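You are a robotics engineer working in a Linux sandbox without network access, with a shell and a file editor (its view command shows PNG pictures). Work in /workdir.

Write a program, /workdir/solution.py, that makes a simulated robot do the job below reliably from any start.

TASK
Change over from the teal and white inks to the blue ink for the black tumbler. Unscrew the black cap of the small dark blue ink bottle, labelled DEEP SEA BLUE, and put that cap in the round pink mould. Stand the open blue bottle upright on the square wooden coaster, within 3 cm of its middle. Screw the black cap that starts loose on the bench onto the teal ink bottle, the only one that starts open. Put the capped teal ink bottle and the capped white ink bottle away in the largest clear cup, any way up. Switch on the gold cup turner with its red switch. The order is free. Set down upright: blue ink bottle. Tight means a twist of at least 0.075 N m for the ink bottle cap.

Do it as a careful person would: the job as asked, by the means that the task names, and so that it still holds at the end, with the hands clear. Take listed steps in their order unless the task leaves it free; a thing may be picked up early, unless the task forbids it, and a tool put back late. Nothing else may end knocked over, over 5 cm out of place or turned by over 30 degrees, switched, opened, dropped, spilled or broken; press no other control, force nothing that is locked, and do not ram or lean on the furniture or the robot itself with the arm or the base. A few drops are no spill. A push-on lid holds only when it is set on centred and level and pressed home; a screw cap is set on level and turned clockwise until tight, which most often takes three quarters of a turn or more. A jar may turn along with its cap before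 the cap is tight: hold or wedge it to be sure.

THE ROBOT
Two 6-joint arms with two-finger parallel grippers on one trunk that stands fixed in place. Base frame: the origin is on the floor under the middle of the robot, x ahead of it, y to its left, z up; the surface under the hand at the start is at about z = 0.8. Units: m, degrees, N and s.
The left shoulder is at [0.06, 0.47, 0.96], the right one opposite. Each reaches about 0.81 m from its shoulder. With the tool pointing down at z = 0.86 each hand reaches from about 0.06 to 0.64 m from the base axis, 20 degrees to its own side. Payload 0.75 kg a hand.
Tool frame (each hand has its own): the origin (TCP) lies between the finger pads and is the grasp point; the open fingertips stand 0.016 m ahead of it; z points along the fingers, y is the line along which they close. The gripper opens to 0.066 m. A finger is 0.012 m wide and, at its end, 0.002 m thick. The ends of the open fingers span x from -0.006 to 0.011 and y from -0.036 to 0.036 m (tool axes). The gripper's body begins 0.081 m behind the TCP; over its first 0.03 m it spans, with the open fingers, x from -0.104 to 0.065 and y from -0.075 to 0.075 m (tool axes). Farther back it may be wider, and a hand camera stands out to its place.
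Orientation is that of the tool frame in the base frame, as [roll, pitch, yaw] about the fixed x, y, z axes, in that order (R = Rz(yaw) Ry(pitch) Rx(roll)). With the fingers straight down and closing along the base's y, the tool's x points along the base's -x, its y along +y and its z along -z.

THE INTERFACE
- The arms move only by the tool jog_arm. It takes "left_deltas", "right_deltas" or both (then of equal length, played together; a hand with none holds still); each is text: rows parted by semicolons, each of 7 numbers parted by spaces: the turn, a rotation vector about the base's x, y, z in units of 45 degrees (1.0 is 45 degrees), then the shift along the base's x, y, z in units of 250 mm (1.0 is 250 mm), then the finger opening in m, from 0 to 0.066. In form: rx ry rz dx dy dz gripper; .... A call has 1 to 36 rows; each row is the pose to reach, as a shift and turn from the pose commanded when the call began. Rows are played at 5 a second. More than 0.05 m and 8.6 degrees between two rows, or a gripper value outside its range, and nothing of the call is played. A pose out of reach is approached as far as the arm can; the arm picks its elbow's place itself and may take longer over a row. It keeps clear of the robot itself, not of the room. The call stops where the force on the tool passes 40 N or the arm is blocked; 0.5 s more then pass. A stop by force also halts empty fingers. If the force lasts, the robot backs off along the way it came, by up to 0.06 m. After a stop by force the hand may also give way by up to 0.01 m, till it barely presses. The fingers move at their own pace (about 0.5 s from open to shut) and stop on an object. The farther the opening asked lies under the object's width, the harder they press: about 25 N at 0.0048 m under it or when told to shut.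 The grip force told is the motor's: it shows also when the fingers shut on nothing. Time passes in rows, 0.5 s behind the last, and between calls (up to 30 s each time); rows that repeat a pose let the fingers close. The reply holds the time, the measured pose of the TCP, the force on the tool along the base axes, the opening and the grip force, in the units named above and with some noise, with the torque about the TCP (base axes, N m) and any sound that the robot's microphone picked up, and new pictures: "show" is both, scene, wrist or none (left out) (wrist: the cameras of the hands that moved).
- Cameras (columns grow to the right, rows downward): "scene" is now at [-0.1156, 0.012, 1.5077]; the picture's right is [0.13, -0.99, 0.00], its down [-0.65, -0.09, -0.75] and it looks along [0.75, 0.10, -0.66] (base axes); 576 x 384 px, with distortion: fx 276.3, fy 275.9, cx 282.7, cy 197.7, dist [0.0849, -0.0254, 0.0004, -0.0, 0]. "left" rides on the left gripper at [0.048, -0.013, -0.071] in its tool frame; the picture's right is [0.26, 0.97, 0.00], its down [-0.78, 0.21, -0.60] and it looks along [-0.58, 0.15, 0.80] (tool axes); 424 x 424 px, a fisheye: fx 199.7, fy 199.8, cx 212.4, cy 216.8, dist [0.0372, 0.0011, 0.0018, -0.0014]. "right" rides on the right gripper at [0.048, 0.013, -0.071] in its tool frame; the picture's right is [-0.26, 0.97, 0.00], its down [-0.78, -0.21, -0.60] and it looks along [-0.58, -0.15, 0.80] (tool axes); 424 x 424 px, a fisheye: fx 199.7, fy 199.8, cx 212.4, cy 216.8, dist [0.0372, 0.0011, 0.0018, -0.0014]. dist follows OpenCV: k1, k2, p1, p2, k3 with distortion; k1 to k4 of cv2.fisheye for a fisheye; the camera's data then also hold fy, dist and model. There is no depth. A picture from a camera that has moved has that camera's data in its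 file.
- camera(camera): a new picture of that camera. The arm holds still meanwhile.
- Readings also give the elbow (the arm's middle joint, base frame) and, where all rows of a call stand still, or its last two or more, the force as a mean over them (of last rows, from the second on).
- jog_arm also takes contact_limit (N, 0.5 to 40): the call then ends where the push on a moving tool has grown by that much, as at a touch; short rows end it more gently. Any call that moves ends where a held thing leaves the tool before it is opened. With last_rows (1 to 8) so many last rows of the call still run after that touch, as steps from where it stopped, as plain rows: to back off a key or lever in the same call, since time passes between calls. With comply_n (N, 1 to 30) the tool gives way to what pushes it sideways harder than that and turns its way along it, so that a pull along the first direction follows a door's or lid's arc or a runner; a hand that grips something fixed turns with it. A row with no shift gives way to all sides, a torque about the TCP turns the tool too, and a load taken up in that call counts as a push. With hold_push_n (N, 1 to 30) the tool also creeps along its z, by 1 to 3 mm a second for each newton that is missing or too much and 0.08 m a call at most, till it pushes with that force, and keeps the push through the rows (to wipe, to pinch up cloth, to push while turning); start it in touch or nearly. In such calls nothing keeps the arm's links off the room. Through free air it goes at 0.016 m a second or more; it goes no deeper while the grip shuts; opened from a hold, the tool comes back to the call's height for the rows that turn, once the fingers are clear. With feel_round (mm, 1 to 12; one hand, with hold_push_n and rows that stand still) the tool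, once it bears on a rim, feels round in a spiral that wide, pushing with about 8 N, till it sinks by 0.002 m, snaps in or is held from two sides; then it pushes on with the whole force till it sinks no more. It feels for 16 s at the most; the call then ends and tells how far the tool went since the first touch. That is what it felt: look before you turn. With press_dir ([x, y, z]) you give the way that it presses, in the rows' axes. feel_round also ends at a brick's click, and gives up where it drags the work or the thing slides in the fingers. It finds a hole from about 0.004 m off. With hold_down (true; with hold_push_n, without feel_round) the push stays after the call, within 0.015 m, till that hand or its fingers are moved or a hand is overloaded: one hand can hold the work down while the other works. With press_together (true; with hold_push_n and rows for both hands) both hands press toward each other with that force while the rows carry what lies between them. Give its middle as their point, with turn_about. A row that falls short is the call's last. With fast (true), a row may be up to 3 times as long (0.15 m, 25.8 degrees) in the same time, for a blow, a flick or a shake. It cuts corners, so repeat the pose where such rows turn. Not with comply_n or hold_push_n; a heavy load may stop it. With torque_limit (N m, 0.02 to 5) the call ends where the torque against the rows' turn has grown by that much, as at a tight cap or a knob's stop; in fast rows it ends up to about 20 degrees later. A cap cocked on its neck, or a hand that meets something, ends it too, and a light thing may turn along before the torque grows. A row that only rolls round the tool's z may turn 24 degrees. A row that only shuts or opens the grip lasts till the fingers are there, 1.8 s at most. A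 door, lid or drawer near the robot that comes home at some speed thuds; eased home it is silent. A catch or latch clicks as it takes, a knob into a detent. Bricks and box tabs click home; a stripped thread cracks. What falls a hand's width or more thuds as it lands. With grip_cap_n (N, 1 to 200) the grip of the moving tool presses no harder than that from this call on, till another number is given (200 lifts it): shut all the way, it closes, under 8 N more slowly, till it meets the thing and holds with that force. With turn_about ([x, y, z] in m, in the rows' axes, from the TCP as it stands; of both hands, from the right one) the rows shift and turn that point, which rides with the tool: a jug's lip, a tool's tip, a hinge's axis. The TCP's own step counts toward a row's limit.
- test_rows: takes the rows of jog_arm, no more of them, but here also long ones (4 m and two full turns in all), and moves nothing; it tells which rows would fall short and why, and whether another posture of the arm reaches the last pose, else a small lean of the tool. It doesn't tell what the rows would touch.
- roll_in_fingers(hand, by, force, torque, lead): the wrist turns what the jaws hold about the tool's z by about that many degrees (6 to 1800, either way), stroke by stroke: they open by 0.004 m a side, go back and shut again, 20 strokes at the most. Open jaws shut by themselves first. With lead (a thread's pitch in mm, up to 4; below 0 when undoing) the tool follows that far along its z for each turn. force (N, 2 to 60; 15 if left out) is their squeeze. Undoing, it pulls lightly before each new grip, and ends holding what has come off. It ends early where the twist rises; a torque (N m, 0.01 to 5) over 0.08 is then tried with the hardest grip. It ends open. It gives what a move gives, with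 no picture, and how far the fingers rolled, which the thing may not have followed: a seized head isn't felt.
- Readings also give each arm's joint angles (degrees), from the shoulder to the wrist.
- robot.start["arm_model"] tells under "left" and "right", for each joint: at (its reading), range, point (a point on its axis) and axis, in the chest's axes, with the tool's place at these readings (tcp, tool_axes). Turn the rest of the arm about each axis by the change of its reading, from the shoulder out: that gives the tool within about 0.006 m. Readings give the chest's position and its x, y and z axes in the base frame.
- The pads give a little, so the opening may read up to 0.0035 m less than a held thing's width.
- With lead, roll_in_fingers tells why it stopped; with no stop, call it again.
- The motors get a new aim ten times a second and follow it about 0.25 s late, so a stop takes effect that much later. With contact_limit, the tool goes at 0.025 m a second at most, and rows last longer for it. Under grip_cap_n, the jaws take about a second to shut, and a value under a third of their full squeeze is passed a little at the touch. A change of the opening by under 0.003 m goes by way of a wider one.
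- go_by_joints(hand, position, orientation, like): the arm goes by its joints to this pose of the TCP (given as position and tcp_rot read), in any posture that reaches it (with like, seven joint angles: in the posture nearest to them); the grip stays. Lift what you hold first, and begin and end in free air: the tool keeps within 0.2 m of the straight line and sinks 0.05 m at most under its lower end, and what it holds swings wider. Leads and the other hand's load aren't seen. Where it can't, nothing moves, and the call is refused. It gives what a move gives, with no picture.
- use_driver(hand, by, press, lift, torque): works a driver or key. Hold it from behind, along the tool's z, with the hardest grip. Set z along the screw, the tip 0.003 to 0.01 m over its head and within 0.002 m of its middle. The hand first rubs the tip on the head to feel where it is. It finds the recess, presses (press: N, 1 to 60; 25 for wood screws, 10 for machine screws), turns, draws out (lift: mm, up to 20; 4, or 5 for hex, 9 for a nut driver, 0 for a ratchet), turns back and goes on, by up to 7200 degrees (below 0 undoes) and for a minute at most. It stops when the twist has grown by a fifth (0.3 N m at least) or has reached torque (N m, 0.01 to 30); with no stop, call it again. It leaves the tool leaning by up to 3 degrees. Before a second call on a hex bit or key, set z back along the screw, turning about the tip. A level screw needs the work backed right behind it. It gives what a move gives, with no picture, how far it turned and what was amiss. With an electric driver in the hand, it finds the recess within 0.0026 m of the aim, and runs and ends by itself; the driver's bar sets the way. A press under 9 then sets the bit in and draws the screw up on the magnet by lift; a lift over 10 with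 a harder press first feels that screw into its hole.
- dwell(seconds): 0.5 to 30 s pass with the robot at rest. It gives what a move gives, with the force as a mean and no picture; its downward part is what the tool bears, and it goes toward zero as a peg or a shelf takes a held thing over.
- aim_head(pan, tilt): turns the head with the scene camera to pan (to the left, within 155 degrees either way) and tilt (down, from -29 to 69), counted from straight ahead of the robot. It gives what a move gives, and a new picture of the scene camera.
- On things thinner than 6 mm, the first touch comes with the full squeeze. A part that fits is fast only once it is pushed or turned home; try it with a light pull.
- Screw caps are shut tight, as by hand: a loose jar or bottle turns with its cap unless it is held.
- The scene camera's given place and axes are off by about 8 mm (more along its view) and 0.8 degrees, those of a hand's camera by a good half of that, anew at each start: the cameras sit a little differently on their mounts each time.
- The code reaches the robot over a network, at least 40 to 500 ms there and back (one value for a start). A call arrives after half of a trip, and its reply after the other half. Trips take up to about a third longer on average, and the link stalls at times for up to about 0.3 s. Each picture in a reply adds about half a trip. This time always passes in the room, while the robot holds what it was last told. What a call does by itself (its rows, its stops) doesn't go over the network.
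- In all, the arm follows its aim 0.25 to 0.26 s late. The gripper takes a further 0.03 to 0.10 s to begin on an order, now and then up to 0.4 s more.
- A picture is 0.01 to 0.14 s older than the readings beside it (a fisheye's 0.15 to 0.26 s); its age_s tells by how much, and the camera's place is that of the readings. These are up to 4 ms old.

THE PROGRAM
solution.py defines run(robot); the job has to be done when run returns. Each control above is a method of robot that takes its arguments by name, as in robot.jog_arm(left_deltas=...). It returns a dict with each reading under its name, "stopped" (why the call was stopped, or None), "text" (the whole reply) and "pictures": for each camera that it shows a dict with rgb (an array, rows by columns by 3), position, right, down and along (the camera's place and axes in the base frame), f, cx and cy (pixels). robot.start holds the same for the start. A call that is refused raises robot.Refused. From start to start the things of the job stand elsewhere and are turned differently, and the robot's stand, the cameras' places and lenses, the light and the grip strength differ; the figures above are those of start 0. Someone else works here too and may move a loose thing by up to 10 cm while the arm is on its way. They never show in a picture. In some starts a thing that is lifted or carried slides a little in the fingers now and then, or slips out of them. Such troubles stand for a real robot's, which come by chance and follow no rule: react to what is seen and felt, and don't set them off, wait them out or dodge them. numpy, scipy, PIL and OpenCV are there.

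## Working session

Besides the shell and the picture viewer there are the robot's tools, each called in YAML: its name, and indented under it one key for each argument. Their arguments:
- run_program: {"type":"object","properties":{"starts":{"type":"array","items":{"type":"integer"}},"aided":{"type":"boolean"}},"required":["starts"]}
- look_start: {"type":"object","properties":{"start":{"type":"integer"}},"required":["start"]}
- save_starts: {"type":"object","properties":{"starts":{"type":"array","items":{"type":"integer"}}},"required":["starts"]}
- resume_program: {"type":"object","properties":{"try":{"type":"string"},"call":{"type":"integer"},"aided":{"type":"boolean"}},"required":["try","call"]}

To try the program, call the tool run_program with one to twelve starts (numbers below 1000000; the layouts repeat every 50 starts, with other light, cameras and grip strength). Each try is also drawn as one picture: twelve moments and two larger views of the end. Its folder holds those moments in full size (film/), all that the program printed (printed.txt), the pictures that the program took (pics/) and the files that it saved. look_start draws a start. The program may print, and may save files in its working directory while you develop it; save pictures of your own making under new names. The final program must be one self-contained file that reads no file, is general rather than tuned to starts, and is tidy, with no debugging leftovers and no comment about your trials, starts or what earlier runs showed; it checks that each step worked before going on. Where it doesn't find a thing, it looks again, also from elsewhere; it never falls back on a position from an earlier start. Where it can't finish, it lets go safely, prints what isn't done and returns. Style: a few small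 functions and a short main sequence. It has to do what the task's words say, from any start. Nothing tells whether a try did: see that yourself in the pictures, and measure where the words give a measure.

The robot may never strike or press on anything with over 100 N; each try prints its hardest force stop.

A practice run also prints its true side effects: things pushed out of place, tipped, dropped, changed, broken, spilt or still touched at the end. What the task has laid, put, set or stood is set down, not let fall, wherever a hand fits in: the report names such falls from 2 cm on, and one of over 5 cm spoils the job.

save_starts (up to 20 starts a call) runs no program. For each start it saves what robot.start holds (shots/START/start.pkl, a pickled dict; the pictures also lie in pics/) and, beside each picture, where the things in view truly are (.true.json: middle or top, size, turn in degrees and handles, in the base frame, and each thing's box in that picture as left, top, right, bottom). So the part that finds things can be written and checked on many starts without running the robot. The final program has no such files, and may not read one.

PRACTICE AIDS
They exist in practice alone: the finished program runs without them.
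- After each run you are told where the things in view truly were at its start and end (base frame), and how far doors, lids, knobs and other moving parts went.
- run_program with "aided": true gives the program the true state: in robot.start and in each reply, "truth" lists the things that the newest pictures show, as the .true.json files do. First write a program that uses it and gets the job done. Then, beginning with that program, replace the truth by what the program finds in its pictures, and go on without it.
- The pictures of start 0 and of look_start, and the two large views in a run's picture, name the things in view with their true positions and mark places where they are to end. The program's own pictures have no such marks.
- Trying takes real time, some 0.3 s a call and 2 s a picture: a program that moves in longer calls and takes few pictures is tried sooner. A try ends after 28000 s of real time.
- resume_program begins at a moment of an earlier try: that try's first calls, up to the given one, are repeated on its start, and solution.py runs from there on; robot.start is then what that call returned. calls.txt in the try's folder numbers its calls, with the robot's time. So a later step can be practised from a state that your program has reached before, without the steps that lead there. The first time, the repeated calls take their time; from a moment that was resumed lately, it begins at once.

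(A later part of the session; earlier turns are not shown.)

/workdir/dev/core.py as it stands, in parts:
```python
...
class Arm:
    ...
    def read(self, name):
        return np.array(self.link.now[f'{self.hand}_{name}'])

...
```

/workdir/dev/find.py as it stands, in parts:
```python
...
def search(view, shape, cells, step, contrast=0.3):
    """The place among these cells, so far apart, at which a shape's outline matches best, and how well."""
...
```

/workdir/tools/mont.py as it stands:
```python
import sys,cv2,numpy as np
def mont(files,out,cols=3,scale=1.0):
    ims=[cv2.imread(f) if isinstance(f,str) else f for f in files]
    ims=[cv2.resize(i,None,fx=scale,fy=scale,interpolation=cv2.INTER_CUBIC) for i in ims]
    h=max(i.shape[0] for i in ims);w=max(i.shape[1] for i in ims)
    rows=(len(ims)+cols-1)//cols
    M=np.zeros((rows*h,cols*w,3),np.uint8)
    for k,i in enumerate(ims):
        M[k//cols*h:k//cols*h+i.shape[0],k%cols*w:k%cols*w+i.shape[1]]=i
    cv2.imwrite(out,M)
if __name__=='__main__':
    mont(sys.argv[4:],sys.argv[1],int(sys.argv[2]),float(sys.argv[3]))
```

```bash
cd /workdir && cat dev/main.py; cat dev/t_drop.py; cat tools/sum.sh tools/sub.py; cat mk.sh
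```

```text
FLAT = {'mould': (pink, 0.1, 0.81), 'coaster': (wood, 0.11, 0.812)}
RADII = {'mould': 0.05, 'coaster': 0.05, 'cup': 0.042}


class Job:
    """The job's steps, and what is known of the bench."""

    def __init__(self, robot):
        self.link = Link(robot)
        self.left, self.right = self.arms = Arm(self.link, 'left'), Arm(self.link, 'right')
        self.dropped, self.unmoved, self.loose_cap = None, [], []

    def clear_hands(self, but=None):
        """Sets down what the hands hold and parks the arms."""
        for arm in self.arms:
            if arm is but:
                continue
            if arm.holds:
                put_back(arm)
            if arm.load:
                self.dropped, arm.load = (arm.load, arm.p), None
            if arm.p[2] < CARRY:
                travel(arm, at(arm.p, CARRY), within=0.03)
            park(arm)

    def survey(self, pan):
        self.clear_hands()
        view = self.view = View(self.link.call('aim_head', pan=pan, tilt=52)['pictures']['scene'])
        tag('survey')
        self.place = {name: find_colour(view, tint, size, level_grid(0.004, (0.39, 0, z)))[0] for name, (tint, size, z) in FLAT.items()}
        cells = level_grid(0.04)
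        self.place['cup'] = find_cup(view, cells[self.left.span(cells) < 0.61], 0.04, CUP_WALL)[0]
        self.things, self.keep_out = small_things(view), [(p, RADII[name]) for name, p in self.place.items()]

    def likely(self, kind):
        """The places on the open bench where such a thing may stand, the likeliest first."""
        look, dark = kind.look, kind.dark * (kind is not OPEN)

        def likeness(thing):
            fits, _, body = thing
            return min(1.2, fits[look] / max(*np.delete(fits, look), 15)) + dark * np.clip(body, 0.15, 0.6)
        feet = [feet[look] for _, feet, _ in sorted(self.things, key=likeness, reverse=True)]
        return [p for p in feet if not crowding(p, self.keep_out, -0.005)]

    def others(self, p):
        """The feet and radii of the things that were seen, save the one at p."""
        return self.keep_out + [(feet[np.argmax(fits)], 0.014) for fits, feet, _ in self.things if apart(feet, p).min() > 0.015]

    def relay(self, arm, kind, p, others):
        """Brings a thing to a free spot where this arm's hand can stand upright over it."""
        near = arm if arm.span(p) < 0.59 else min(self.arms, key=lambda arm: arm.span(p))
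        tilt = near.tilt_for(p + UP * (kind.height + 0.015))
        self.clear_hands(but=near)
        seed, p = p, locate(near, kind, p, 0, tilt, self.keep_out)
        others = [(q + p - seed, radius) for q, radius in others]
        take(near, kind, p, 0, tilt)
        spots = [q for q in level_grid(0.01, (0.37, 0, p[2]), (0.13, 0.3)).reshape(-1, 3) if arm.span(q) < FAR - 0.025 and near.span(q) < 0.57]
        spot = min(spots, key=lambda q: norm(q - p) + 10 * crowding(q, others, 0.055))
        clear = not crowding(np.linspace(p, spot, 30), others, 0.025)
        say('relay', near.hand, tilt, p, spot, clear)
        travel(near, at(spot, near.p[2] + (0.015 if clear else 0.11)), tilt=tilt)
        touch_down(near, spot, 0, tilt)
        let_go(near)
        show(near, 'relayed')
        return spot, others

    def seek(self, arm, kind, liked, gripped=True):
        """Finds a thing with the hand's camera. Gives its foot and a roll that is free for gripping it."""
        for p in self.likely(kind)[:2]:
            others = self.unmoved = self.others(p)
            with suppress(NotSeen):
                for _ in range(2):
                    if arm.span(p) > FAR:
                        p, others = self.relay(arm, kind, p, others)
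                    self.clear_hands(but=arm)
                    roll = free_roll(arm, p + UP * kind.height, others, liked) if gripped else liked
                    p = locate(arm, kind, p, roll, 0, self.keep_out)
                    if arm.span(p) < FAR + 0.015:
                        return p, roll
            say('seek failed', kn(kind), p)
        raise NotSeen('it was not found')

    def recover(self):
        """Looks for a thing that slipped out of the fingers, and stands it up again if it lies."""
        kind, lost_at = self.dropped
        unmoved = [(q, radius) for q, radius in self.unmoved if radius < 0.05]
        strays = [feet[0] for _, feet, _ in self.things if not crowding(feet[0], unmoved, 0.012) and apart(feet[0], lost_at) < 0.25]
        say('strays', np.round(strays, 3).tolist())
        for p in sorted(strays, key=lambda p: apart(p, lost_at))[:3] + [at(lost_at, BENCH)]:
            arm = min(self.arms, key=lambda arm: arm.span(p))
            with suppress(NotSeen):
                need(apart(p, self.place['cup']) > 0.05, 'it is in the cup', NotSeen)
                self.clear_hands(but=arm)
                take_lying(arm, kind, p)
                spots = [q for q in level_grid(0.02, (0.37, 0, arm.bench), (0.1, 0.4)).reshape(-1, 3) if 0.36 < arm.span(q) < 0.52]
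                spot = min(spots, key=lambda q: apart(q, p) + 10 * crowding(np.linspace(q, q + 0.3 * (arm.shoulder - q), 9), self.unmoved, 0.08))
                say('spot', spot)
                stand_up(arm, spot)
                self.dropped = kind, spot
                return

    def hold(self, arm, kind, liked):
        if not arm.holds:
            take(arm, kind, *self.seek(arm, kind, liked))

    def over(self, arm, name, roll):
        """Brings the held thing down to just over the middle of the coaster or mould, and gives that middle."""
        tint, size, z = FLAT[name]

        def finder(view, p):
            return find_colour(view, tint, size, level_grid(0.003, p, 0.2))
        p = above(arm, at(self.place[name], z), BENCH + 0.17, roll, finder)
        travel(arm, p + UP * (0.03 + arm.foot[2]))
        seen, score = finder(arm.look(), p)
        tag('over', p=p)
        say('  over', mm(seen - p), round(score, 2))
        need(score > 0.4 and apart(seen, p) < 0.02, f'the {name} is no longer where it was seen')
        return p

    def calibrate_hands(self):
        for arm in self.arms:
            calibrate(arm)

    def put_white_in_cup(self):
        self.hold(self.left, WHITE, 90)
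        into_cup(self.left, self.place['cup'], 90)

    def loosen_blue_cap(self):
        arm = self.right
        self.hold(arm, DARK, 130)
        with steadied(arm, self.left):
            arm.spin(-50, rate=10)
            arm.spin(-220, 0.002)
            show(arm, 'loosened')
            need(abs(arm.read('moment')[2]) < 0.2, 'the fingers only slid round the cap')

    def open_blue_on_coaster(self):
        arm = self.right
        self.loose_cap = [(p, 0.04) for p in self.likely(CAP)[:1]]
        self.hold(arm, DARK, 130)
        coaster = self.over(arm, 'coaster', 165)
        uncap(arm, coaster)
        if not stands(arm, OPEN, coaster):
            print('not done: the open blue bottle is not seen upright on the middle of the coaster')
            say('NOT STANDING!')

    def put_blue_cap_in_mould(self):
        arm = self.right
        self.keep_out += self.loose_cap
        self.hold(arm, CAP, 0)
        roll = np.clip(arm.roll, -160, 160)
        mould = at(self.over(arm, 'mould', roll), BENCH + 0.003)
        touch_down(arm, mould, roll)
        let_go(arm)
        show(arm, 'cap in mould')
        need(stands(arm, CAP, mould), 'the cap is not seen in the mould')

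    def put_cap_on_teal(self):
        arm = self.left
        p, _ = self.seek(arm, OPEN, -160, gripped=False)
        p = descend(arm, OPEN, p, [0.135], -160)
        arm.grip(0.04)
        lean, drift = arm.lean, descend(arm, OPEN, p, (0.11, 0.092), -160) - p
        self.things.append(([0, 0, 1], [p] * 3, 0))
        self.hold(arm, CAP, -160)
        travel(arm, at(arm.p, HOVER))
        arm.lean = lean
        travel(arm, p + UP * 0.145, -160)
        p = descend(arm, OPEN, p, [0.135], -160) + drift
        screw_on(arm, p, -160)

    def tighten_teal_cap(self):
        arm = self.left
        self.hold(arm, DARK, -130)
        with steadied(arm, self.right):
            stopped = arm.spin(270, rate=8, torque_limit=0.13)['stopped']
            show(arm, 'tight')
            need('torque' in (stopped or '') and arm.width > CAP_WIDTH - 0.003, 'the cap did not get tight')

    def put_teal_in_cup(self):
        self.hold(self.left, DARK, -90)
        into_cup(self.left, self.place['cup'], -90)

    def switch_on(self):
        p, score = find_colour(self.view, red, 0.02, level_grid(0.002, (0.67, 0.2, 0.945), (0.1, 0.25)))
        say('switch', p, round(score, 2))
        need(score > 0.4, 'the switch was not seen')
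        try:
            rock(self.left, p)
        finally:
            back_off(self.left)

    def attempt(self, step):
        """Tries a step, and after a trouble frees the hands and looks again from another angle."""
        lost = False
        for pan in (0, 15, -15, 5, -5, 10, -10):
            try:
                say('=====', step.__name__)
                if pan or not any(arm.holds for arm in self.arms):
                    self.survey(pan)
                if lost and self.dropped:
                    self.recover()
                    self.survey(pan)
                step()
                self.dropped = None
                return True
            except (Trouble, ValueError, cv2.error) as trouble:
                print(f'{step.__name__}: {trouble}')
                lost = isinstance(trouble, NotSeen)
                say('TROUBLE', trouble)
                for arm in self.arms:
                    show(arm, 'then')
                    tag('trouble')
                self.link.call('camera', camera='scene')
                tag('trouble')
        return False

    def rest(self):
        for _ in range(3):
            with suppress(Trouble):
                self.clear_hands()
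        self.dropped = None


def run(robot):
    robot = Log(robot)
    job = Job(robot)
    ready = job.attempt(job.calibrate_hands)
    for steps in ([job.put_white_in_cup],
                  [job.loosen_blue_cap, job.open_blue_on_coaster, job.put_blue_cap_in_mould],
                  [job.put_cap_on_teal, job.tighten_teal_cap, job.put_teal_in_cup],
                  [job.switch_on]):
        while ready and steps and job.attempt(steps[0]):
            steps.pop(0)
        for step in steps:
            print('not done:', step.__name__.replace('_', ' '))
            say('NOT DONE!', step.__name__)
        job.rest()
    robot.dump()


def run(robot):
    robot = Log(robot); job = Job(robot)
    rng = np.random.default_rng(int(abs(robot.start['left_position'][0]) * 1e5))
    try:
        for arm in job.arms: calibrate(arm)
        for arm, kind, liked in ((job.left, CAP, -160), (job.right, DARK, 130), (job.left, WHITE, 90)):
            first = [1]
            def step():
                job.hold(arm, kind, liked)
                if first:
                    first.pop(); travel(arm, arm.p + [rng.uniform(0, .05), rng.uniform(-.03, .03), rng.uniform(.08, .16)], rng.uniform(-150, 150))
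                    arm.move(arm.p, arm.axes(arm.p, arm.roll, rng.uniform(5, 25)))
                    arm.grip(.04); arm.grip(0); raise Trouble('test drop')
                say('RETAKEN!', kn(kind)); put_back(arm)
            job.attempt(step); job.dropped = None
        job.survey(0)
    except Trouble as trouble:
        say('GAVE UP!', trouble)
    finally:
        robot.dump()
for d in /workdir/runs/$1_*; do echo "## $(basename $d) $(tail -1 $d/debug.txt | cut -d']' -f1)]"; grep -E "TROUBLE|seek|relay |holds still|SOUND [a-z]* [^c]|STOP [a-z_]* stopped.*(force|block)|!" $d/debug.txt | cut -c1-${2:-130}; grep -E "hangs|STOP.*torque" $d/debug.txt | sed -E 's/.*hangs/h/; s/.*in row ([0-9]+).*/row \1/' | tr '\n' ' '; echo; done
def sub(f,*pairs):
    f='/workdir/dev/'+f; s=open(f).read()
    for a,b in pairs:
        assert s.count(a)==1,(a,s.count(a))
        s=s.replace(a,b)
    open(f,'w').write(s)
cd /workdir; cat dev/core.py dev/see.py dev/find.py dev/dbg.py dev/skills.py dev/main.py > solution.py; python3 -m pyflakes solution.py 2>/dev/null | grep -v unused; python3 -m py_compile solution.py
```

```bash
cd /workdir && cat tools/lab.py | head -60; grep -h "locate" runs/029_*/debug.txt runs/028_*/debug.txt runs/027_*/debug.txt | cut -c1-170 | head -50
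```

```text
import sys,pickle,glob
sys.path.insert(0,'/workdir/tools')
from mont import mont
import os
exec(''.join(open('/workdir/dev/'+f).read() for f in ('core.py','see.py','find.py')))
np.set_printoptions(precision=4,suppress=True,linewidth=200)
def mm(v): return np.round(np.asarray(v)*1000,1)
class Fake:
    def __init__(s,start): s.now=dict(start)
def replay(run):
    """yields (i,name,args,reply,link,arms)"""
    L=pickle.load(open(f'/workdir/runs/{run}/log.pkl','rb')); link=Fake(L[0][2]); arms={h:Arm(link,h) for h in('left','right')}
    for i,(n,k,r) in enumerate(L):
        link.now.update(r); yield i,n,k,r,link,arms
def bgr(v,gamma=0.8): return (255*(np.clip(v.rgb[:,:,::-1],0,255)/255.)**gamma).astype(np.uint8)
def draw(v,shape,p,R,half=45,k=4,centre=None,gamma=0.7):
    P,n=outline(v,shape,p,R); uv=v.project(p+P@R.T); d,w=edges(v,uv,n,2)
    c=np.clip(np.round((uv.min(0)+uv.max(0))/2 if centre is None else centre),0,600).astype(int)
    hx,hy=np.broadcast_to(half,2)
    im=cv2.copyMakeBorder(bgr(v,gamma),400,800,400,800,0)[c[1]+400-hy:c[1]+400+hy,c[0]+400-hx:c[0]+400+hx]
    im=cv2.resize(im,None,fx=k,fy=k,interpolation=cv2.INTER_CUBIC)
    for u,a,b in zip(uv,d,w):
        q=((u-c+[hx,hy]+.5)*k-.5); cv2.circle(im,tuple(int(round(x)) for x in q),1,(0,255,0) if abs(a)<1 and b>.4 else (0,0,255),-1)
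    return im
def label(im,t): cv2.putText(im,str(t),(4,14),0,.5,(0,255,255)); return im
def handview(arm,r):
    v=View(r['pictures'][arm.hand]); v.position,v.axes=arm.p+arm.R@arm.mount,arm.leaning(arm.p)@v.axes; return v
def calib(arm,view):
    shape=finger_shape(WIDE); px,sc=match(view,shape,arm.p,arm.R,20)
    p,_,score=fit([view],shape,slide([view],arm.p,px,arm.R.T[:2]),arm.R,0.01,0.01,(10,8,6,4,3,2,2))
    arm.mount=arm.mount+(arm.p-p)@arm.R
[12 16s] locate [0.3007 0.1997 0.7972] seen lean [ 1.2 -0.6  0. ] score 0.89 mark 0.98 body 0.1 white ('true', [-0.7, 0.3])
[57 76s] locate [ 0.2958 -0.1495  0.7971] seen lean [0.7 2.  0. ] score 0.78 mark 1.0 body 0.97 dark ('true', [4.2, -0.5])
[154 218s] locate [0.4503 0.0994 0.7954] seen lean [ 0.5 -0.6  0. ] score 0.75 mark 0.99 body 0.94 open ('true', [-0.3, 0.6])
[169 238s] locate [0.32   0.0821 0.7958] seen lean [-1.  -0.3 -0. ] score 1.0 mark 1.0 body 0.88 cap ('true', [0.0, -2.1])
[12 18s] locate [0.3524 0.1998 0.7951] seen lean [ 5.  -3.5  0. ] score 0.88 mark 1.0 body 0.24 white ('true', [-2.4, 0.2])
[58 85s] locate [ 0.3492 -0.144   0.7949] seen lean [-0.7 -2.3 -0. ] score 0.84 mark 1.0 body 0.95 dark ('true', [0.8, -6.0])
[150 228s] locate [ 0.4486 -0.0771  0.7933] seen lean [-1.  -2.8 -0. ] score 0.78 mark 1.0 body 0.93 open ('true', [1.4, -5.9])
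[182 279s] locate [0.3506 0.005  0.8084] seen lean [ 6.2  4.6 -0. ] score 0.57 mark 0.3 body 0.96 open ('true', [-17.6, 10.0])
[191 292s] locate [0.3416 0.0128 0.8014] seen lean [ 2.6 -0.2  0. ] score 0.58 mark 0.33 body 0.98 open ('true', [-8.6, 2.2])
[205 314s] locate [0.3322 0.0146 0.7932] seen lean [ 2.2 -5.5 -0. ] score 0.84 mark 1.0 body 1.0 open ('true', [0.8, 0.4])
[225 341s] locate [0.3743 0.0746 0.7941] seen lean [ 1.6  2.2 -0. ] score 0.98 mark 1.0 body 0.86 cap ('true', [-4.3, 5.4])
[11 19s] locate [0.2982 0.2462 0.7971] seen lean [-1.3 -0.5  0. ] score 0.81 mark 0.98 body 0.05 white ('true', [1.8, 3.8])
[54 97s] locate [ 0.3014 -0.1     0.7965] seen lean [-2.3 -1.7 -0. ] score 0.83 mark 1.0 body 0.97 dark ('true', [-1.4, 0.0])
[148 280s] locate [ 0.4484 -0.0285  0.796 ] seen lean [-2.9 -0.5 -0. ] score 0.72 mark 1.0 body 0.89 open ('true', [-2.4, -1.5])
[184 348s] locate [0.3299 0.023  0.7985] seen lean [-2.3  1.1  0. ] score 0.7 mark 1.0 body 0.93 open ('true', [2.1, 3.0])
[199 374s] locate [0.3167 0.1268 0.7953] seen lean [ 0.1 -0.9 -0. ] score 1.0 mark 1.0 body 0.9 cap ('true', [3.3, 3.2])
[14 17s] locate [0.2966 0.2498 0.7997] seen lean [-2.9 -0.9  0. ] score 0.72 mark 0.98 body 0.15 white ('true', [3.4, 0.2])
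[62 80s] locate [ 0.2958 -0.105   0.7968] seen lean [0.6 2.9 0.1] score 0.76 mark 1.0 body 0.99 dark ('true', [4.2, 5.0])
[160 222s] locate [0.4365 0.1813 0.7972] seen lean [-1.   0.6 -0. ] score 0.79 mark 1.0 body 0.99 open ('true', [2.5, 1.7])
[180 245s] locate [0.3206 0.1267 0.7955] seen lean [ 0.5  2.1 -0. ] score 0.85 mark 1.0 body 0.9 cap ('true', [-0.6, 3.3])
[14 19s] locate [0.2993 0.2519 0.7976] seen lean [-0.5  3.1 -0. ] score 0.85 mark 1.0 body 0.14 white ('true', [0.7, -1.9])
[57 83s] locate [ 0.2971 -0.1015  0.7972] seen lean [3.3 3.3 0.1] score 0.64 mark 1.0 body 0.99 dark ('true', [2.9, 1.5])
[153 237s] locate [0.3347 0.0433 0.7968] seen lean [0.8 1.9 0. ] score 0.7 mark 1.0 body 0.99 open ('true', [1.3, -4.3])
[170 260s] locate [0.3221 0.1345 0.7957] seen lean [-1.5  2.4  0. ] score 1.0 mark 1.0 body 0.84 cap ('true', [-2.1, -4.5])
[14 23s] locate [0.295  0.2441 0.7973] seen lean [-3.8 -0.5  0. ] score 0.82 mark 0.98 body 0.05 white ('true', [5.0, 5.9])
[61 103s] locate [ 0.3035 -0.1048  0.7968] seen lean [-2.6  0.8 -0. ] score 0.7 mark 1.0 body 0.99 dark ('true', [-3.5, 4.8])
[157 281s] locate [ 0.3578 -0.0161  0.7991] seen lean [-2.8  1.  -0. ] score 0.68 mark 1.0 body 0.87 open ('true', [4.2, 6.1])
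[185 328s] locate [0.3309 0.0195 0.7992] seen lean [-0.7  0.7 -0. ] score 0.75 mark 1.0 body 0.94 open ('true', [4.1, 6.5])
[200 352s] locate [0.3117 0.1243 0.7977] seen lean [-0.4 -2.5 -0. ] score 0.99 mark 1.0 body 0.92 cap ('true', [8.3, 5.7])
[285 508s] locate [0.3197 0.1377 0.7995] seen lean [-0.9 -0.4 -0. ] score 0.0 mark 0.13 body 0.55 open ('true', [8.3, 9.3])
[324 574s] locate [0.3186 0.137  0.7997] seen lean [-0.6 -0.7 -0. ] score 0.0 mark 0.08 body 0.57 open ('true', [9.4, 10.0])
[14 20s] locate [0.3516 0.2007 0.7939] seen lean [ 2.5 -0.3 -0. ] score 0.77 mark 0.99 body 0.15 white ('true', [-1.6, -0.7])
[58 84s] locate [ 0.3526 -0.1488  0.7954] seen lean [-3.2 -1.4 -0.1] score 0.8 mark 1.0 body 0.93 dark ('true', [-2.6, -1.2])
[161 252s] locate [0.4897 0.0711 0.7933] seen lean [-0.2 -0.7 -0. ] score 0.79 mark 1.0 body 0.97 open ('true', [-0.7, -2.1])
[189 292s] locate [0.4521 0.1187 0.7913] seen lean [ 0.9 -0.2  0. ] score 0.79 mark 1.0 body 0.99 open ('true', [-0.1, -1.7])
[209 319s] locate [0.3754 0.0838 0.7877] seen lean [-0.3  2.1 -0. ] score 0.94 mark 1.0 body 0.94 cap ('true', [-5.4, -3.8])
[11 14s] locate [0.2989 0.2485 0.7983] seen lean [-0.5  1.4 -0. ] score 0.86 mark 0.99 body 0.32 white ('true', [1.1, 1.5])
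[35 43s] locate [ 0.298  -0.1044  0.7988] seen lean [ 8.2 -2.1 -0.2] score 0.62 mark 0.94 body 0.58 white None
[72 110s] locate [ 0.2969 -0.0958  0.7958] seen lean [ 0.9 -2.9 -0.1] score 0.64 mark 0.99 body 0.88 white None
[150 234s] locate [0.3694 0.2317 0.7979] seen lean [-0.8  1.4 -0. ] score 0.75 mark 0.99 body 0.1 white ('true', [1.6, 0.3])
[189 288s] locate [0.3758 0.23   0.7984] seen lean [-0.8  1.9 -0. ] score 0.88 mark 1.0 body 0.31 white ('true', [0.2, 1.0])
[233 346s] locate [ 0.2971 -0.0956  0.7943] seen lean [ 0.2 -1.6 -0. ] score 0.65 mark 1.0 body 0.98 dark ('true', [2.9, -4.4])
[326 479s] locate [ 0.3417 -0.0322  0.8   ] seen lean [-2.2  1.2  0. ] score 0.76 mark 1.0 body 0.91 open ('true', [1.3, -2.8])
[354 515s] locate [0.3109 0.0092 0.7992] seen lean [1.1 0.2 0. ] score 0.79 mark 1.0 body 0.99 open ('true', [2.1, -1.2])
[375 539s] locate [0.3194 0.1356 0.7966] seen lean [-2.9  0.9  0. ] score 1.0 mark 1.0 body 0.9 cap ('true', [0.6, -5.6])
[11 14s] locate [0.3495 0.2003 0.7975] seen lean [-0.6  1.1 -0. ] score 0.91 mark 0.98 body 0.14 white ('true', [0.5, -0.3])
[56 73s] locate [ 0.3511 -0.151   0.7967] seen lean [-3.1 -1.3  0.1] score 0.79 mark 1.0 body 0.99 dark ('true', [-1.1, 1.0])
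[147 208s] locate [0.3545 0.0179 0.796 ] seen lean [-0.9  0.7 -0. ] score 0.69 mark 1.0 body 0.93 open ('true', [1.5, -0.9])
[164 228s] locate [0.3707 0.0781 0.794 ] seen lean [1.2 1.1 0. ] score 0.98 mark 1.0 body 0.9 cap ('true', [-0.7, 1.9])
[14 18s] locate [0.348  0.2453 0.7965] seen lean [-1.5 -1.   0. ] score 0.87 mark 1.0 body 0.29 white ('true', [2.0, 4.7])
```

```bash
cd /workdir && cat runs/030_start11/debug.txt | cut -c1-190 | sed -n 1,140p
```

```text
[2 1s] calib left [1.7 0.7 4.7] 0.93
[3 1s] calib right [-6.1 -2.1 -5. ] 1.0
[3 1s] ===== step
[10 16s] search cap [0.3111 0.1359 0.8   ] 1.0
[12 18s] locate [0.324  0.1393 0.7932] seen lean [-1.  5.  0.] score 0.94 mark 1.0 body 0.26 cap ('true', [-4.0, -9.3])
[15 23s]   track drift [-1.1 -5.3  1.8] off [ 0.   6.1 49.3] 0.83
[17 25s]   track drift [-0.8  0.2  0.1] off [ 0.2  0.1 30.4] 0.76
[19 27s]   track drift [-0.  -0.4 -0.2] off [ 0.1  1.2 21.2] 0.68
[21 29s]   track drift [-0.1  0.5  0.1] off [ 0.6  0.9 18. ] 0.66
[22 31s] take cap roll -160 width 0.0211 foot [ 3.2  0.  18. ] force 27.0
[23 31s] taken | tcp [0.322 0.137 0.82 ] roll -160 w 0.0211 Fz 0.6 Mz 0.02 | cap [0.321, 0.13, 0.818] tilt 1
[30 46s] TROUBLE test drop
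[31 46s] then | tcp [0.34  0.124 0.913] roll 141 w 0.0 Fz -4.2 Mz 0.05 |
[32 46s] then | tcp [ 0.3   -0.47   1.158] roll 0 w 0.0659 Fz 0.2 Mz -0.01 |
[33 46s] ===== step
[43 68s] search cap [0.4097 0.0261 0.8   ] 1.0
[45 70s] locate [0.4283 0.0242 0.7922] seen lean [ 1.8  6.8 -0.1] score 0.88 mark 1.0 body 0.27 cap ('true', [-9.3, -3.2])
[48 75s]   track drift [-6.6  3.6 -1.3] off [ 4.4 -1.7 54.6] 0.83
[49 77s] STOP jog_arm stopped in row 7 (left hand): the force on the tool passed its limit at 40 N (the readings are from after the stop); the commanded pose is now the measured one
[49 77s] TROUBLE stopped in row 7 (left hand): the force on the tool passed its limit at 40 N (the readings are from after the stop); the commanded pose is now the measured one
[50 77s] then | tcp [0.424 0.027 0.831] roll -0 w 0.0366 Fz -3.1 Mz 0.03 | cap [0.419, 0.021, 0.817] tilt 0
[51 77s] then | tcp [ 0.3   -0.47   1.158] roll 0 w 0.0659 Fz 0.4 Mz 0.0 |
[52 77s] ===== step
[53 79s] STOP jog_arm stopped in row 4 (left hand): the force on the tool passed its limit at 40 N (the readings are from after the stop); the commanded pose is now the measured one
[53 79s] TROUBLE stopped in row 4 (left hand): the force on the tool passed its limit at 40 N (the readings are from after the stop); the commanded pose is now the measured one
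[54 79s] then | tcp [0.422 0.028 0.843] roll -1 w 0.0366 Fz -1.5 Mz 0.05 | cap [0.419, 0.021, 0.817] tilt 0
[55 79s] then | tcp [ 0.3   -0.47   1.158] roll 0 w 0.0659 Fz 0.4 Mz -0.01 |
[56 79s] ===== step
[57 81s] STOP jog_arm stopped in row 4 (left hand): the force on the tool passed its limit at 40 N (the readings are from after the stop); the commanded pose is now the measured one
[57 81s] TROUBLE stopped in row 4 (left hand): the force on the tool passed its limit at 40 N (the readings are from after the stop); the commanded pose is now the measured one
[58 81s] then | tcp [0.42  0.032 0.861] roll -1 w 0.0366 Fz -1.5 Mz 0.0 | cap [0.419, 0.021, 0.817] tilt 0
[59 81s] then | tcp [ 0.3   -0.47   1.158] roll 0 w 0.0659 Fz -0.4 Mz 0.0 |
[60 81s] ===== step
[61 83s] STOP jog_arm stopped in row 4 (left hand): the force on the tool passed its limit at 40 N (the readings are from after the stop); the commanded pose is now the measured one
[61 83s] TROUBLE stopped in row 4 (left hand): the force on the tool passed its limit at 40 N (the readings are from after the stop); the commanded pose is now the measured one
[62 83s] then | tcp [0.42  0.032 0.882] roll -1 w 0.0366 Fz 0.2 Mz -0.03 | cap [0.419, 0.021, 0.817] tilt 0
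[63 83s] then | tcp [ 0.3   -0.47   1.158] roll 0 w 0.0659 Fz 0.1 Mz 0.02 |
[64 83s] ===== step
[65 85s] STOP jog_arm stopped in row 4 (left hand): the force on the tool passed its limit at 40 N (the readings are from after the stop); the commanded pose is now the measured one
[65 85s] TROUBLE stopped in row 4 (left hand): the force on the tool passed its limit at 40 N (the readings are from after the stop); the commanded pose is now the measured one
[66 85s] then | tcp [0.42  0.032 0.906] roll -1 w 0.0366 Fz 2.1 Mz 0.04 | cap [0.419, 0.021, 0.817] tilt 0
[67 85s] then | tcp [ 0.3   -0.47   1.158] roll 0 w 0.0659 Fz 0.5 Mz -0.01 |
[68 85s] ===== step
[74 96s] STOP jog_arm stopped in row 4 (left hand): the force on the tool passed its limit at 40 N (the readings are from after the stop); the commanded pose is now the measured one
[74 96s] TROUBLE stopped in row 4 (left hand): the force on the tool passed its limit at 40 N (the readings are from after the stop); the commanded pose is now the measured one
[75 96s] then | tcp [0.419 0.033 0.976] roll -1 w 0.0366 Fz 2.2 Mz -0.01 | cap [0.419, 0.021, 0.817] tilt 0
[76 96s] then | tcp [ 0.3   -0.47   1.158] roll 0 w 0.0659 Fz -0.1 Mz -0.01 |
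[77 96s] ===== step
[80 102s] STOP jog_arm stopped in row 4 (left hand): the force on the tool passed its limit at 40 N (the readings are from after the stop); the commanded pose is now the measured one
[80 102s] TROUBLE stopped in row 4 (left hand): the force on the tool passed its limit at 40 N (the readings are from after the stop); the commanded pose is now the measured one
[81 102s] then | tcp [0.418 0.034 0.981] roll -1 w 0.0366 Fz -4.8 Mz 0.03 | cap [0.419, 0.021, 0.817] tilt 0
[82 102s] then | tcp [ 0.3   -0.47   1.158] roll 0 w 0.0659 Fz -0.5 Mz 0.0 |
[83 102s] ===== step
[92 120s] search dark [ 0.2971 -0.0946  0.8   ] 0.93
[94 122s] locate [ 0.2964 -0.0956  0.7984] seen lean [ 1.1 -0.3  0. ] score 0.87 mark 1.0 body 0.32 dark ('true', [3.6, -4.4])
[97 126s]   track drift [0.4 1.7 1.5] off [  0.4  -1.1 105.5] 1.0
[99 128s]   track drift [ 0.4 -0.2  0.2] off [-0.6 -0.2 83. ] 0.99
[101 130s]   track drift [-0.4  0.  -0.3] off [ 0.   1.  80.4] 0.97
[103 132s]   track drift [0.3 0.2 0.5] off [-1.6 -0.9 72.6] 0.98
[105 134s]   track drift [ 0.1 -0.2 -0.1] off [-1.7 -2.2 75.8] 0.97
[107 136s]   track drift [-0.1  0.2  0.2] off [ 0.2 -1.8 75.2] 0.98
[108 138s] take dark roll 130 width 0.021 foot [ 4.9  0.  75.1] force 27.4
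[109 138s] taken | tcp [ 0.298 -0.098  0.877] roll 130 w 0.021 Fz 1.9 Mz 0.04 | blue  [0.3, -0.1, 0.843] tilt 0 yaw -90 cap [0, 0, 30] tilt 0 rel 0
[115 152s] SOUND heard thud
[116 153s] TROUBLE test drop
[117 153s] then | tcp [0.301 0.47  1.115] roll 0 w 0.0366 Fz 0.6 Mz -0.03 |
[118 153s] then | tcp [ 0.32  -0.079  1.008] roll -129 w 0.0 Fz 4.7 Mz -0.01 | blue  [0.34, -0.062, 0.843] tilt 0 yaw 167 cap [0, 0, 30] tilt 0 rel 0
[119 153s] ===== step
[127 171s] search dark [ 0.3378 -0.057   0.8   ] 0.9
[129 173s] locate [ 0.3375 -0.0582  0.7988] seen lean [1.2 0.  0. ] score 0.85 mark 1.0 body 0.32 dark ('true', [2.5, -3.8])
[132 177s]   track drift [-0.1  2.   0.2] off [ -0.8  -3.6 107.9] 0.93
[134 179s]   track drift [-0.  -0.4 -0.5] off [-1.5  0.5 86.9] 0.97
[136 181s]   track drift [ 0.4 -0.3  0.3] off [-1.4 -1.6 78.1] 0.95
[138 183s]   track drift [-0.2  0.2  0.2] off [ 0.1 -0.2 75.9] 0.95
[139 185s] take dark roll 130 width 0.0205 foot [ 2.4 -0.  75.9] force 26.7
[140 185s] taken | tcp [ 0.338 -0.059  0.878] roll 130 w 0.0205 Fz -0.9 Mz 0.0 | blue  [0.34, -0.062, 0.843] tilt 0 yaw 167 cap [0, 0, 30] tilt 0 rel 0
[140 185s] RETAKEN! dark
[145 194s] ===== step
[155 212s] search white [0.2937 0.256  0.8   ] 0.94
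[157 214s] locate [0.2993 0.2567 0.7967] seen lean [-1.4  3.1  0. ] score 0.73 mark 1.0 body 0.45 white ('true', [0.7, -6.7])
[157 214s] seek failed white [0.2852 0.2451 0.8   ]
[166 232s] search white [ 0.3374 -0.0556  0.8   ] 0.79
[168 235s] locate [ 0.3371 -0.0607  0.7992] seen lean [ 3.7 -0.6 -0.1] score 0.65 mark 0.96 body 0.27 white None
[168 235s] seek failed white [ 0.3279 -0.0572  0.8   ]
[168 235s] TROUBLE it was not found
[169 235s] then | tcp [0.302 0.47  1.114] roll 0 w 0.0657 Fz -0.4 Mz -0.01 |
[170 235s] then | tcp [ 0.327 -0.058  0.931] roll -1 w 0.066 Fz -1.9 Mz 0.07 | blue  [0.34, -0.062, 0.843] tilt 0 yaw 167 cap [0, 0, 30] tilt 0 rel 0
[171 235s] ===== step
[179 250s] search white [0.294  0.2558 0.8   ] 0.93
[181 253s] locate [0.2991 0.256  0.797 ] seen lean [-0.8  2.8  0. ] score 0.77 mark 1.0 body 0.5 white ('true', [0.9, -6.0])
[184 257s]   track drift [ 1.1 -0.6 -0.8] off [ -0.3  -1.  108.2] 0.92
[186 259s]   track drift [ 0.4 -0.2  0.1] off [-1.   0.1 84.5] 0.94
[188 261s]   track drift [ 0.2  0.2 -0.1] off [-0.3  0.  78.3] 0.98
[190 263s]   track drift [-0.  -0.2  0. ] off [-0.1  0.9 74.6] 0.98
[191 264s] take white roll 90 width 0.0203 foot [ 2.   0.  74.6] force 27.2
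[192 264s] taken | tcp [0.299 0.254 0.876] roll 90 w 0.0203 Fz -0.4 Mz 0.0 | white [0.3, 0.25, 0.843] tilt 0 yaw -90 cap [0, 1, 30] tilt 0 rel 0
[198 277s] SOUND heard thud
[199 279s] TROUBLE test drop
[200 279s] then | tcp [0.346 0.279 0.99 ] roll -113 w 0.0 Fz -1.8 Mz 0.05 |
[201 279s] then | tcp [ 0.302 -0.47   1.116] roll -0 w 0.066 Fz -0.1 Mz 0.0 |
[202 279s] ===== step
[209 294s] search white [ 0.3373 -0.055   0.8   ] 0.8
[211 297s] locate [ 0.3366 -0.0606  0.7993] seen lean [ 3.8 -1.3 -0.1] score 0.67 mark 0.88 body 0.27 white None
[211 297s] seek failed white [ 0.3279 -0.0572  0.8   ]
[219 313s] search white [ 0.332  -0.0232  0.8   ] 0.54
[223 319s] search white [ 0.3381 -0.0513  0.8   ] 0.94
[225 321s] locate [ 0.3441 -0.0551  0.7969] seen lean [ 0.9  3.5 -0. ] score 0.76 mark 0.95 body 0.32 white None
[225 321s] seek failed white [0.3607 0.0211 0.8   ]
[225 321s] TROUBLE it was not found
[226 321s] then | tcp [ 0.332 -0.022  0.928] roll 90 w 0.0659 Fz -2.5 Mz 0.04 | blue  [0.34, -0.062, 0.843] tilt 0 yaw 167 cap [0, 0, 30] tilt 0 rel 0
[227 321s] then | tcp [ 0.303 -0.47   1.114] roll -0 w 0.066 Fz 0.8 Mz -0.04 |
[228 321s] ===== step
[232 329s] strays []
[238 342s] search white [ 0.3375 -0.0556  0.8   ] 0.8
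[240 344s] locate [ 0.3373 -0.0603  0.7989] seen lean [ 3.7 -0.6 -0.1] score 0.65 mark 0.95 body 0.27 white None
[240 344s] seek failed white [ 0.3278 -0.0572  0.8   ]
[247 359s] search white [ 0.3323 -0.022   0.8   ] 0.44
[247 359s] seek failed white [0.361  0.0247 0.8   ]
[247 359s] TROUBLE it was not found
[248 359s] then | tcp [0.362 0.024 0.93 ] roll 0 w 0.0659 Fz -0.7 Mz -0.03 |
[249 359s] then | tcp [ 0.304 -0.47   1.114] roll -0 w 0.066 Fz 2.5 Mz -0.01 |
[250 359s] ===== step
[254 367s] strays []
[260 380s] search white [ 0.3367 -0.0553  0.8   ] 0.78
[262 382s] locate [ 0.3372 -0.0599  0.799 ] seen lean [ 3.  -0.5 -0.1] score 0.65 mark 0.88 body 0.26 white None
[262 382s] seek failed white [ 0.3298 -0.0582  0.8   ]
[269 397s] search white [ 0.3311 -0.0228  0.8   ] 0.51
[272 401s] search white [ 0.3382 -0.0513  0.8   ] 0.95
[274 403s] locate [ 0.3443 -0.0555  0.7967] seen lean [ 0.9  3.7 -0. ] score 0.77 mark 0.95 body 0.32 white None
[274 403s] seek failed white [0.3609 0.0225 0.8   ]
[274 403s] TROUBLE it was not found
[275 403s] then | tcp [ 0.331 -0.024  0.93 ] roll 90 w 0.0659 Fz -6.3 Mz 0.05 | blue  [0.34, -0.062, 0.843] tilt 0 yaw 167 cap [0, 0, 30] tilt 0 rel 0
[276 403s] then | tcp [ 0.303 -0.47   1.115] roll -0 w 0.066 Fz 1.5 Mz 0.0 |
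[277 403s] ===== step
[281 411s] strays []
[288 425s] search white [ 0.3373 -0.0554  0.8   ] 0.81
[290 427s] locate [ 0.336  -0.0643  0.801 ] seen lean [ 7.  -2.  -0.2] score 0.63 mark 0.94 body 0.29 white None
[290 427s] seek failed white [ 0.3298 -0.0561  0.8   ]
[297 442s] search white [ 0.3335 -0.0282  0.8   ] 0.47
[297 442s] seek failed white [0.3607 0.0267 0.8   ]
```

```bash
cd /workdir && cat > tools/t_span.py <<'E'
import re,glob,numpy as np
rows=[]
for d in sorted(glob.glob('/workdir/runs/02[3-9]_*')):
    try: L=open(d+'/debug.txt').read().split('\n')
    except: continue
    for i,l in enumerate(L):
        m=re.search(r'locate \[(.*?)\] seen lean \[(.*?)\] score (\S+) mark (\S+).* (open|cap|white|dark) ',l)
        if not m or float(m[4])<.85: continue
        p=np.array(m[1].split(),float); s=np.array(m[2].split(),float)
        sh=np.array([.06,-.47 if m[5]=='dark' else .47]); v=p[:2]-sh; sp=np.hypot(*v); h=np.arctan2(v[1],v[0])
        ly=-(-np.sin(h)*s[0]+np.cos(h)*s[1])
        nxt=' '.join(x.split('] ',1)[-1][:12] for x in L[i+1:i+3])
        rows.append((sp-.2*np.radians(ly),sp,ly,m[5],d[-12:],nxt))
for r in sorted(rows)[-45:]: print('%.3f %.3f %5.1f'%r[:3],*r[3:])
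print(np.percentile([r[2] for r in rows],[0,5,25,50,75,95,100]))
E
python3 tools/t_span.py
```

```text
0.513 0.511  -0.8 cap s/026_start5   track drif   track drif
0.513 0.507  -1.7 open /029_start29   track drif   track drif
0.514 0.505  -2.6 cap /029_start12   track drif   track drif
0.514 0.508  -2.0 open /028_start29   track drif   track drif
0.517 0.522   1.4 open /029_start13   track drif   track drif
0.518 0.520   0.6 open /027_start20   track drif   track drif
0.523 0.521  -0.7 open /027_start22   track drif   track drif
0.523 0.513  -2.9 open /029_start61   track drif   track drif
0.524 0.523  -0.3 open s/028_start9   track drif   track drif
0.524 0.523  -0.3 cap s/026_start3   track drif   track drif
0.525 0.526   0.2 open /029_start51   track drif   track drif
0.526 0.521  -1.4 open /027_start22   track drif   track drif
0.526 0.524  -0.5 open s/028_start0   track drif   track drif
0.526 0.524  -0.7 open s/028_start9   track drif   track drif
0.527 0.526  -0.2 open /029_start58   track drif   track drif
0.527 0.531   0.9 open /029_start12   track drif   track drif
0.528 0.523  -1.3 open /028_start21   track drif   track drif
0.528 0.526  -0.5 open /029_start53   track drif   track drif
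0.528 0.526  -0.6 open s/028_start7   track drif   track drif
0.528 0.525  -1.1 open /029_start54   track drif   track drif
0.529 0.524  -1.2 open /027_start23   track drif   track drif
0.529 0.525  -1.4 open /027_start23   track drif   track drif
0.530 0.525  -1.2 open /027_start23   track drif   track drif
0.538 0.538   0.1 open /029_start10   track drif   track drif
0.538 0.540   0.4 open /029_start56   track drif   track drif
0.542 0.551   2.6 open /029_start64   track drif   track drif
0.549 0.546  -0.7 open /027_start24   track drif   track drif
0.552 0.563   3.1 open /029_start58   track drif   track drif
0.564 0.570   1.9 open /029_start51   track drif   track drif
0.565 0.563  -0.8 open s/028_start0   track drif   track drif
0.571 0.576   1.3 open /029_start54   track drif   track drif
0.576 0.579   0.8 open s/028_start7   track drif   track drif
0.584 0.586   0.6 open /029_start53   track drif   track drif
0.612 0.613   0.3 white /029_start54 seek failed  search white
0.614 0.611  -0.9 cap /027_start25   track drif   track drif
0.614 0.611  -0.9 cap /027_start25   track drif   track drif
0.614 0.619   1.5 open /027_start20   track drif   track drif
0.623 0.632   2.6 open /029_start13   track drif   track drif
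0.635 0.638   0.8 open /028_start21   track drif   track drif
0.645 0.622  -6.8 white /029_start54 seek failed  search white
0.660 0.655  -1.4 open /028_start27   track drif   track drif
0.663 0.671   2.4 open /029_start12   track drif   track drif
0.680 0.684   1.3 open s/028_start9   track drif   track drif
0.683 0.689   1.9 open /027_start22   track drif   track drif
0.747 0.766   5.5 cap s/026_start3   track drif   track drif
[-6.77160548 -2.48598951 -1.0320561  -0.30012691  0.99160561  2.57999726
  5.47373704]
```

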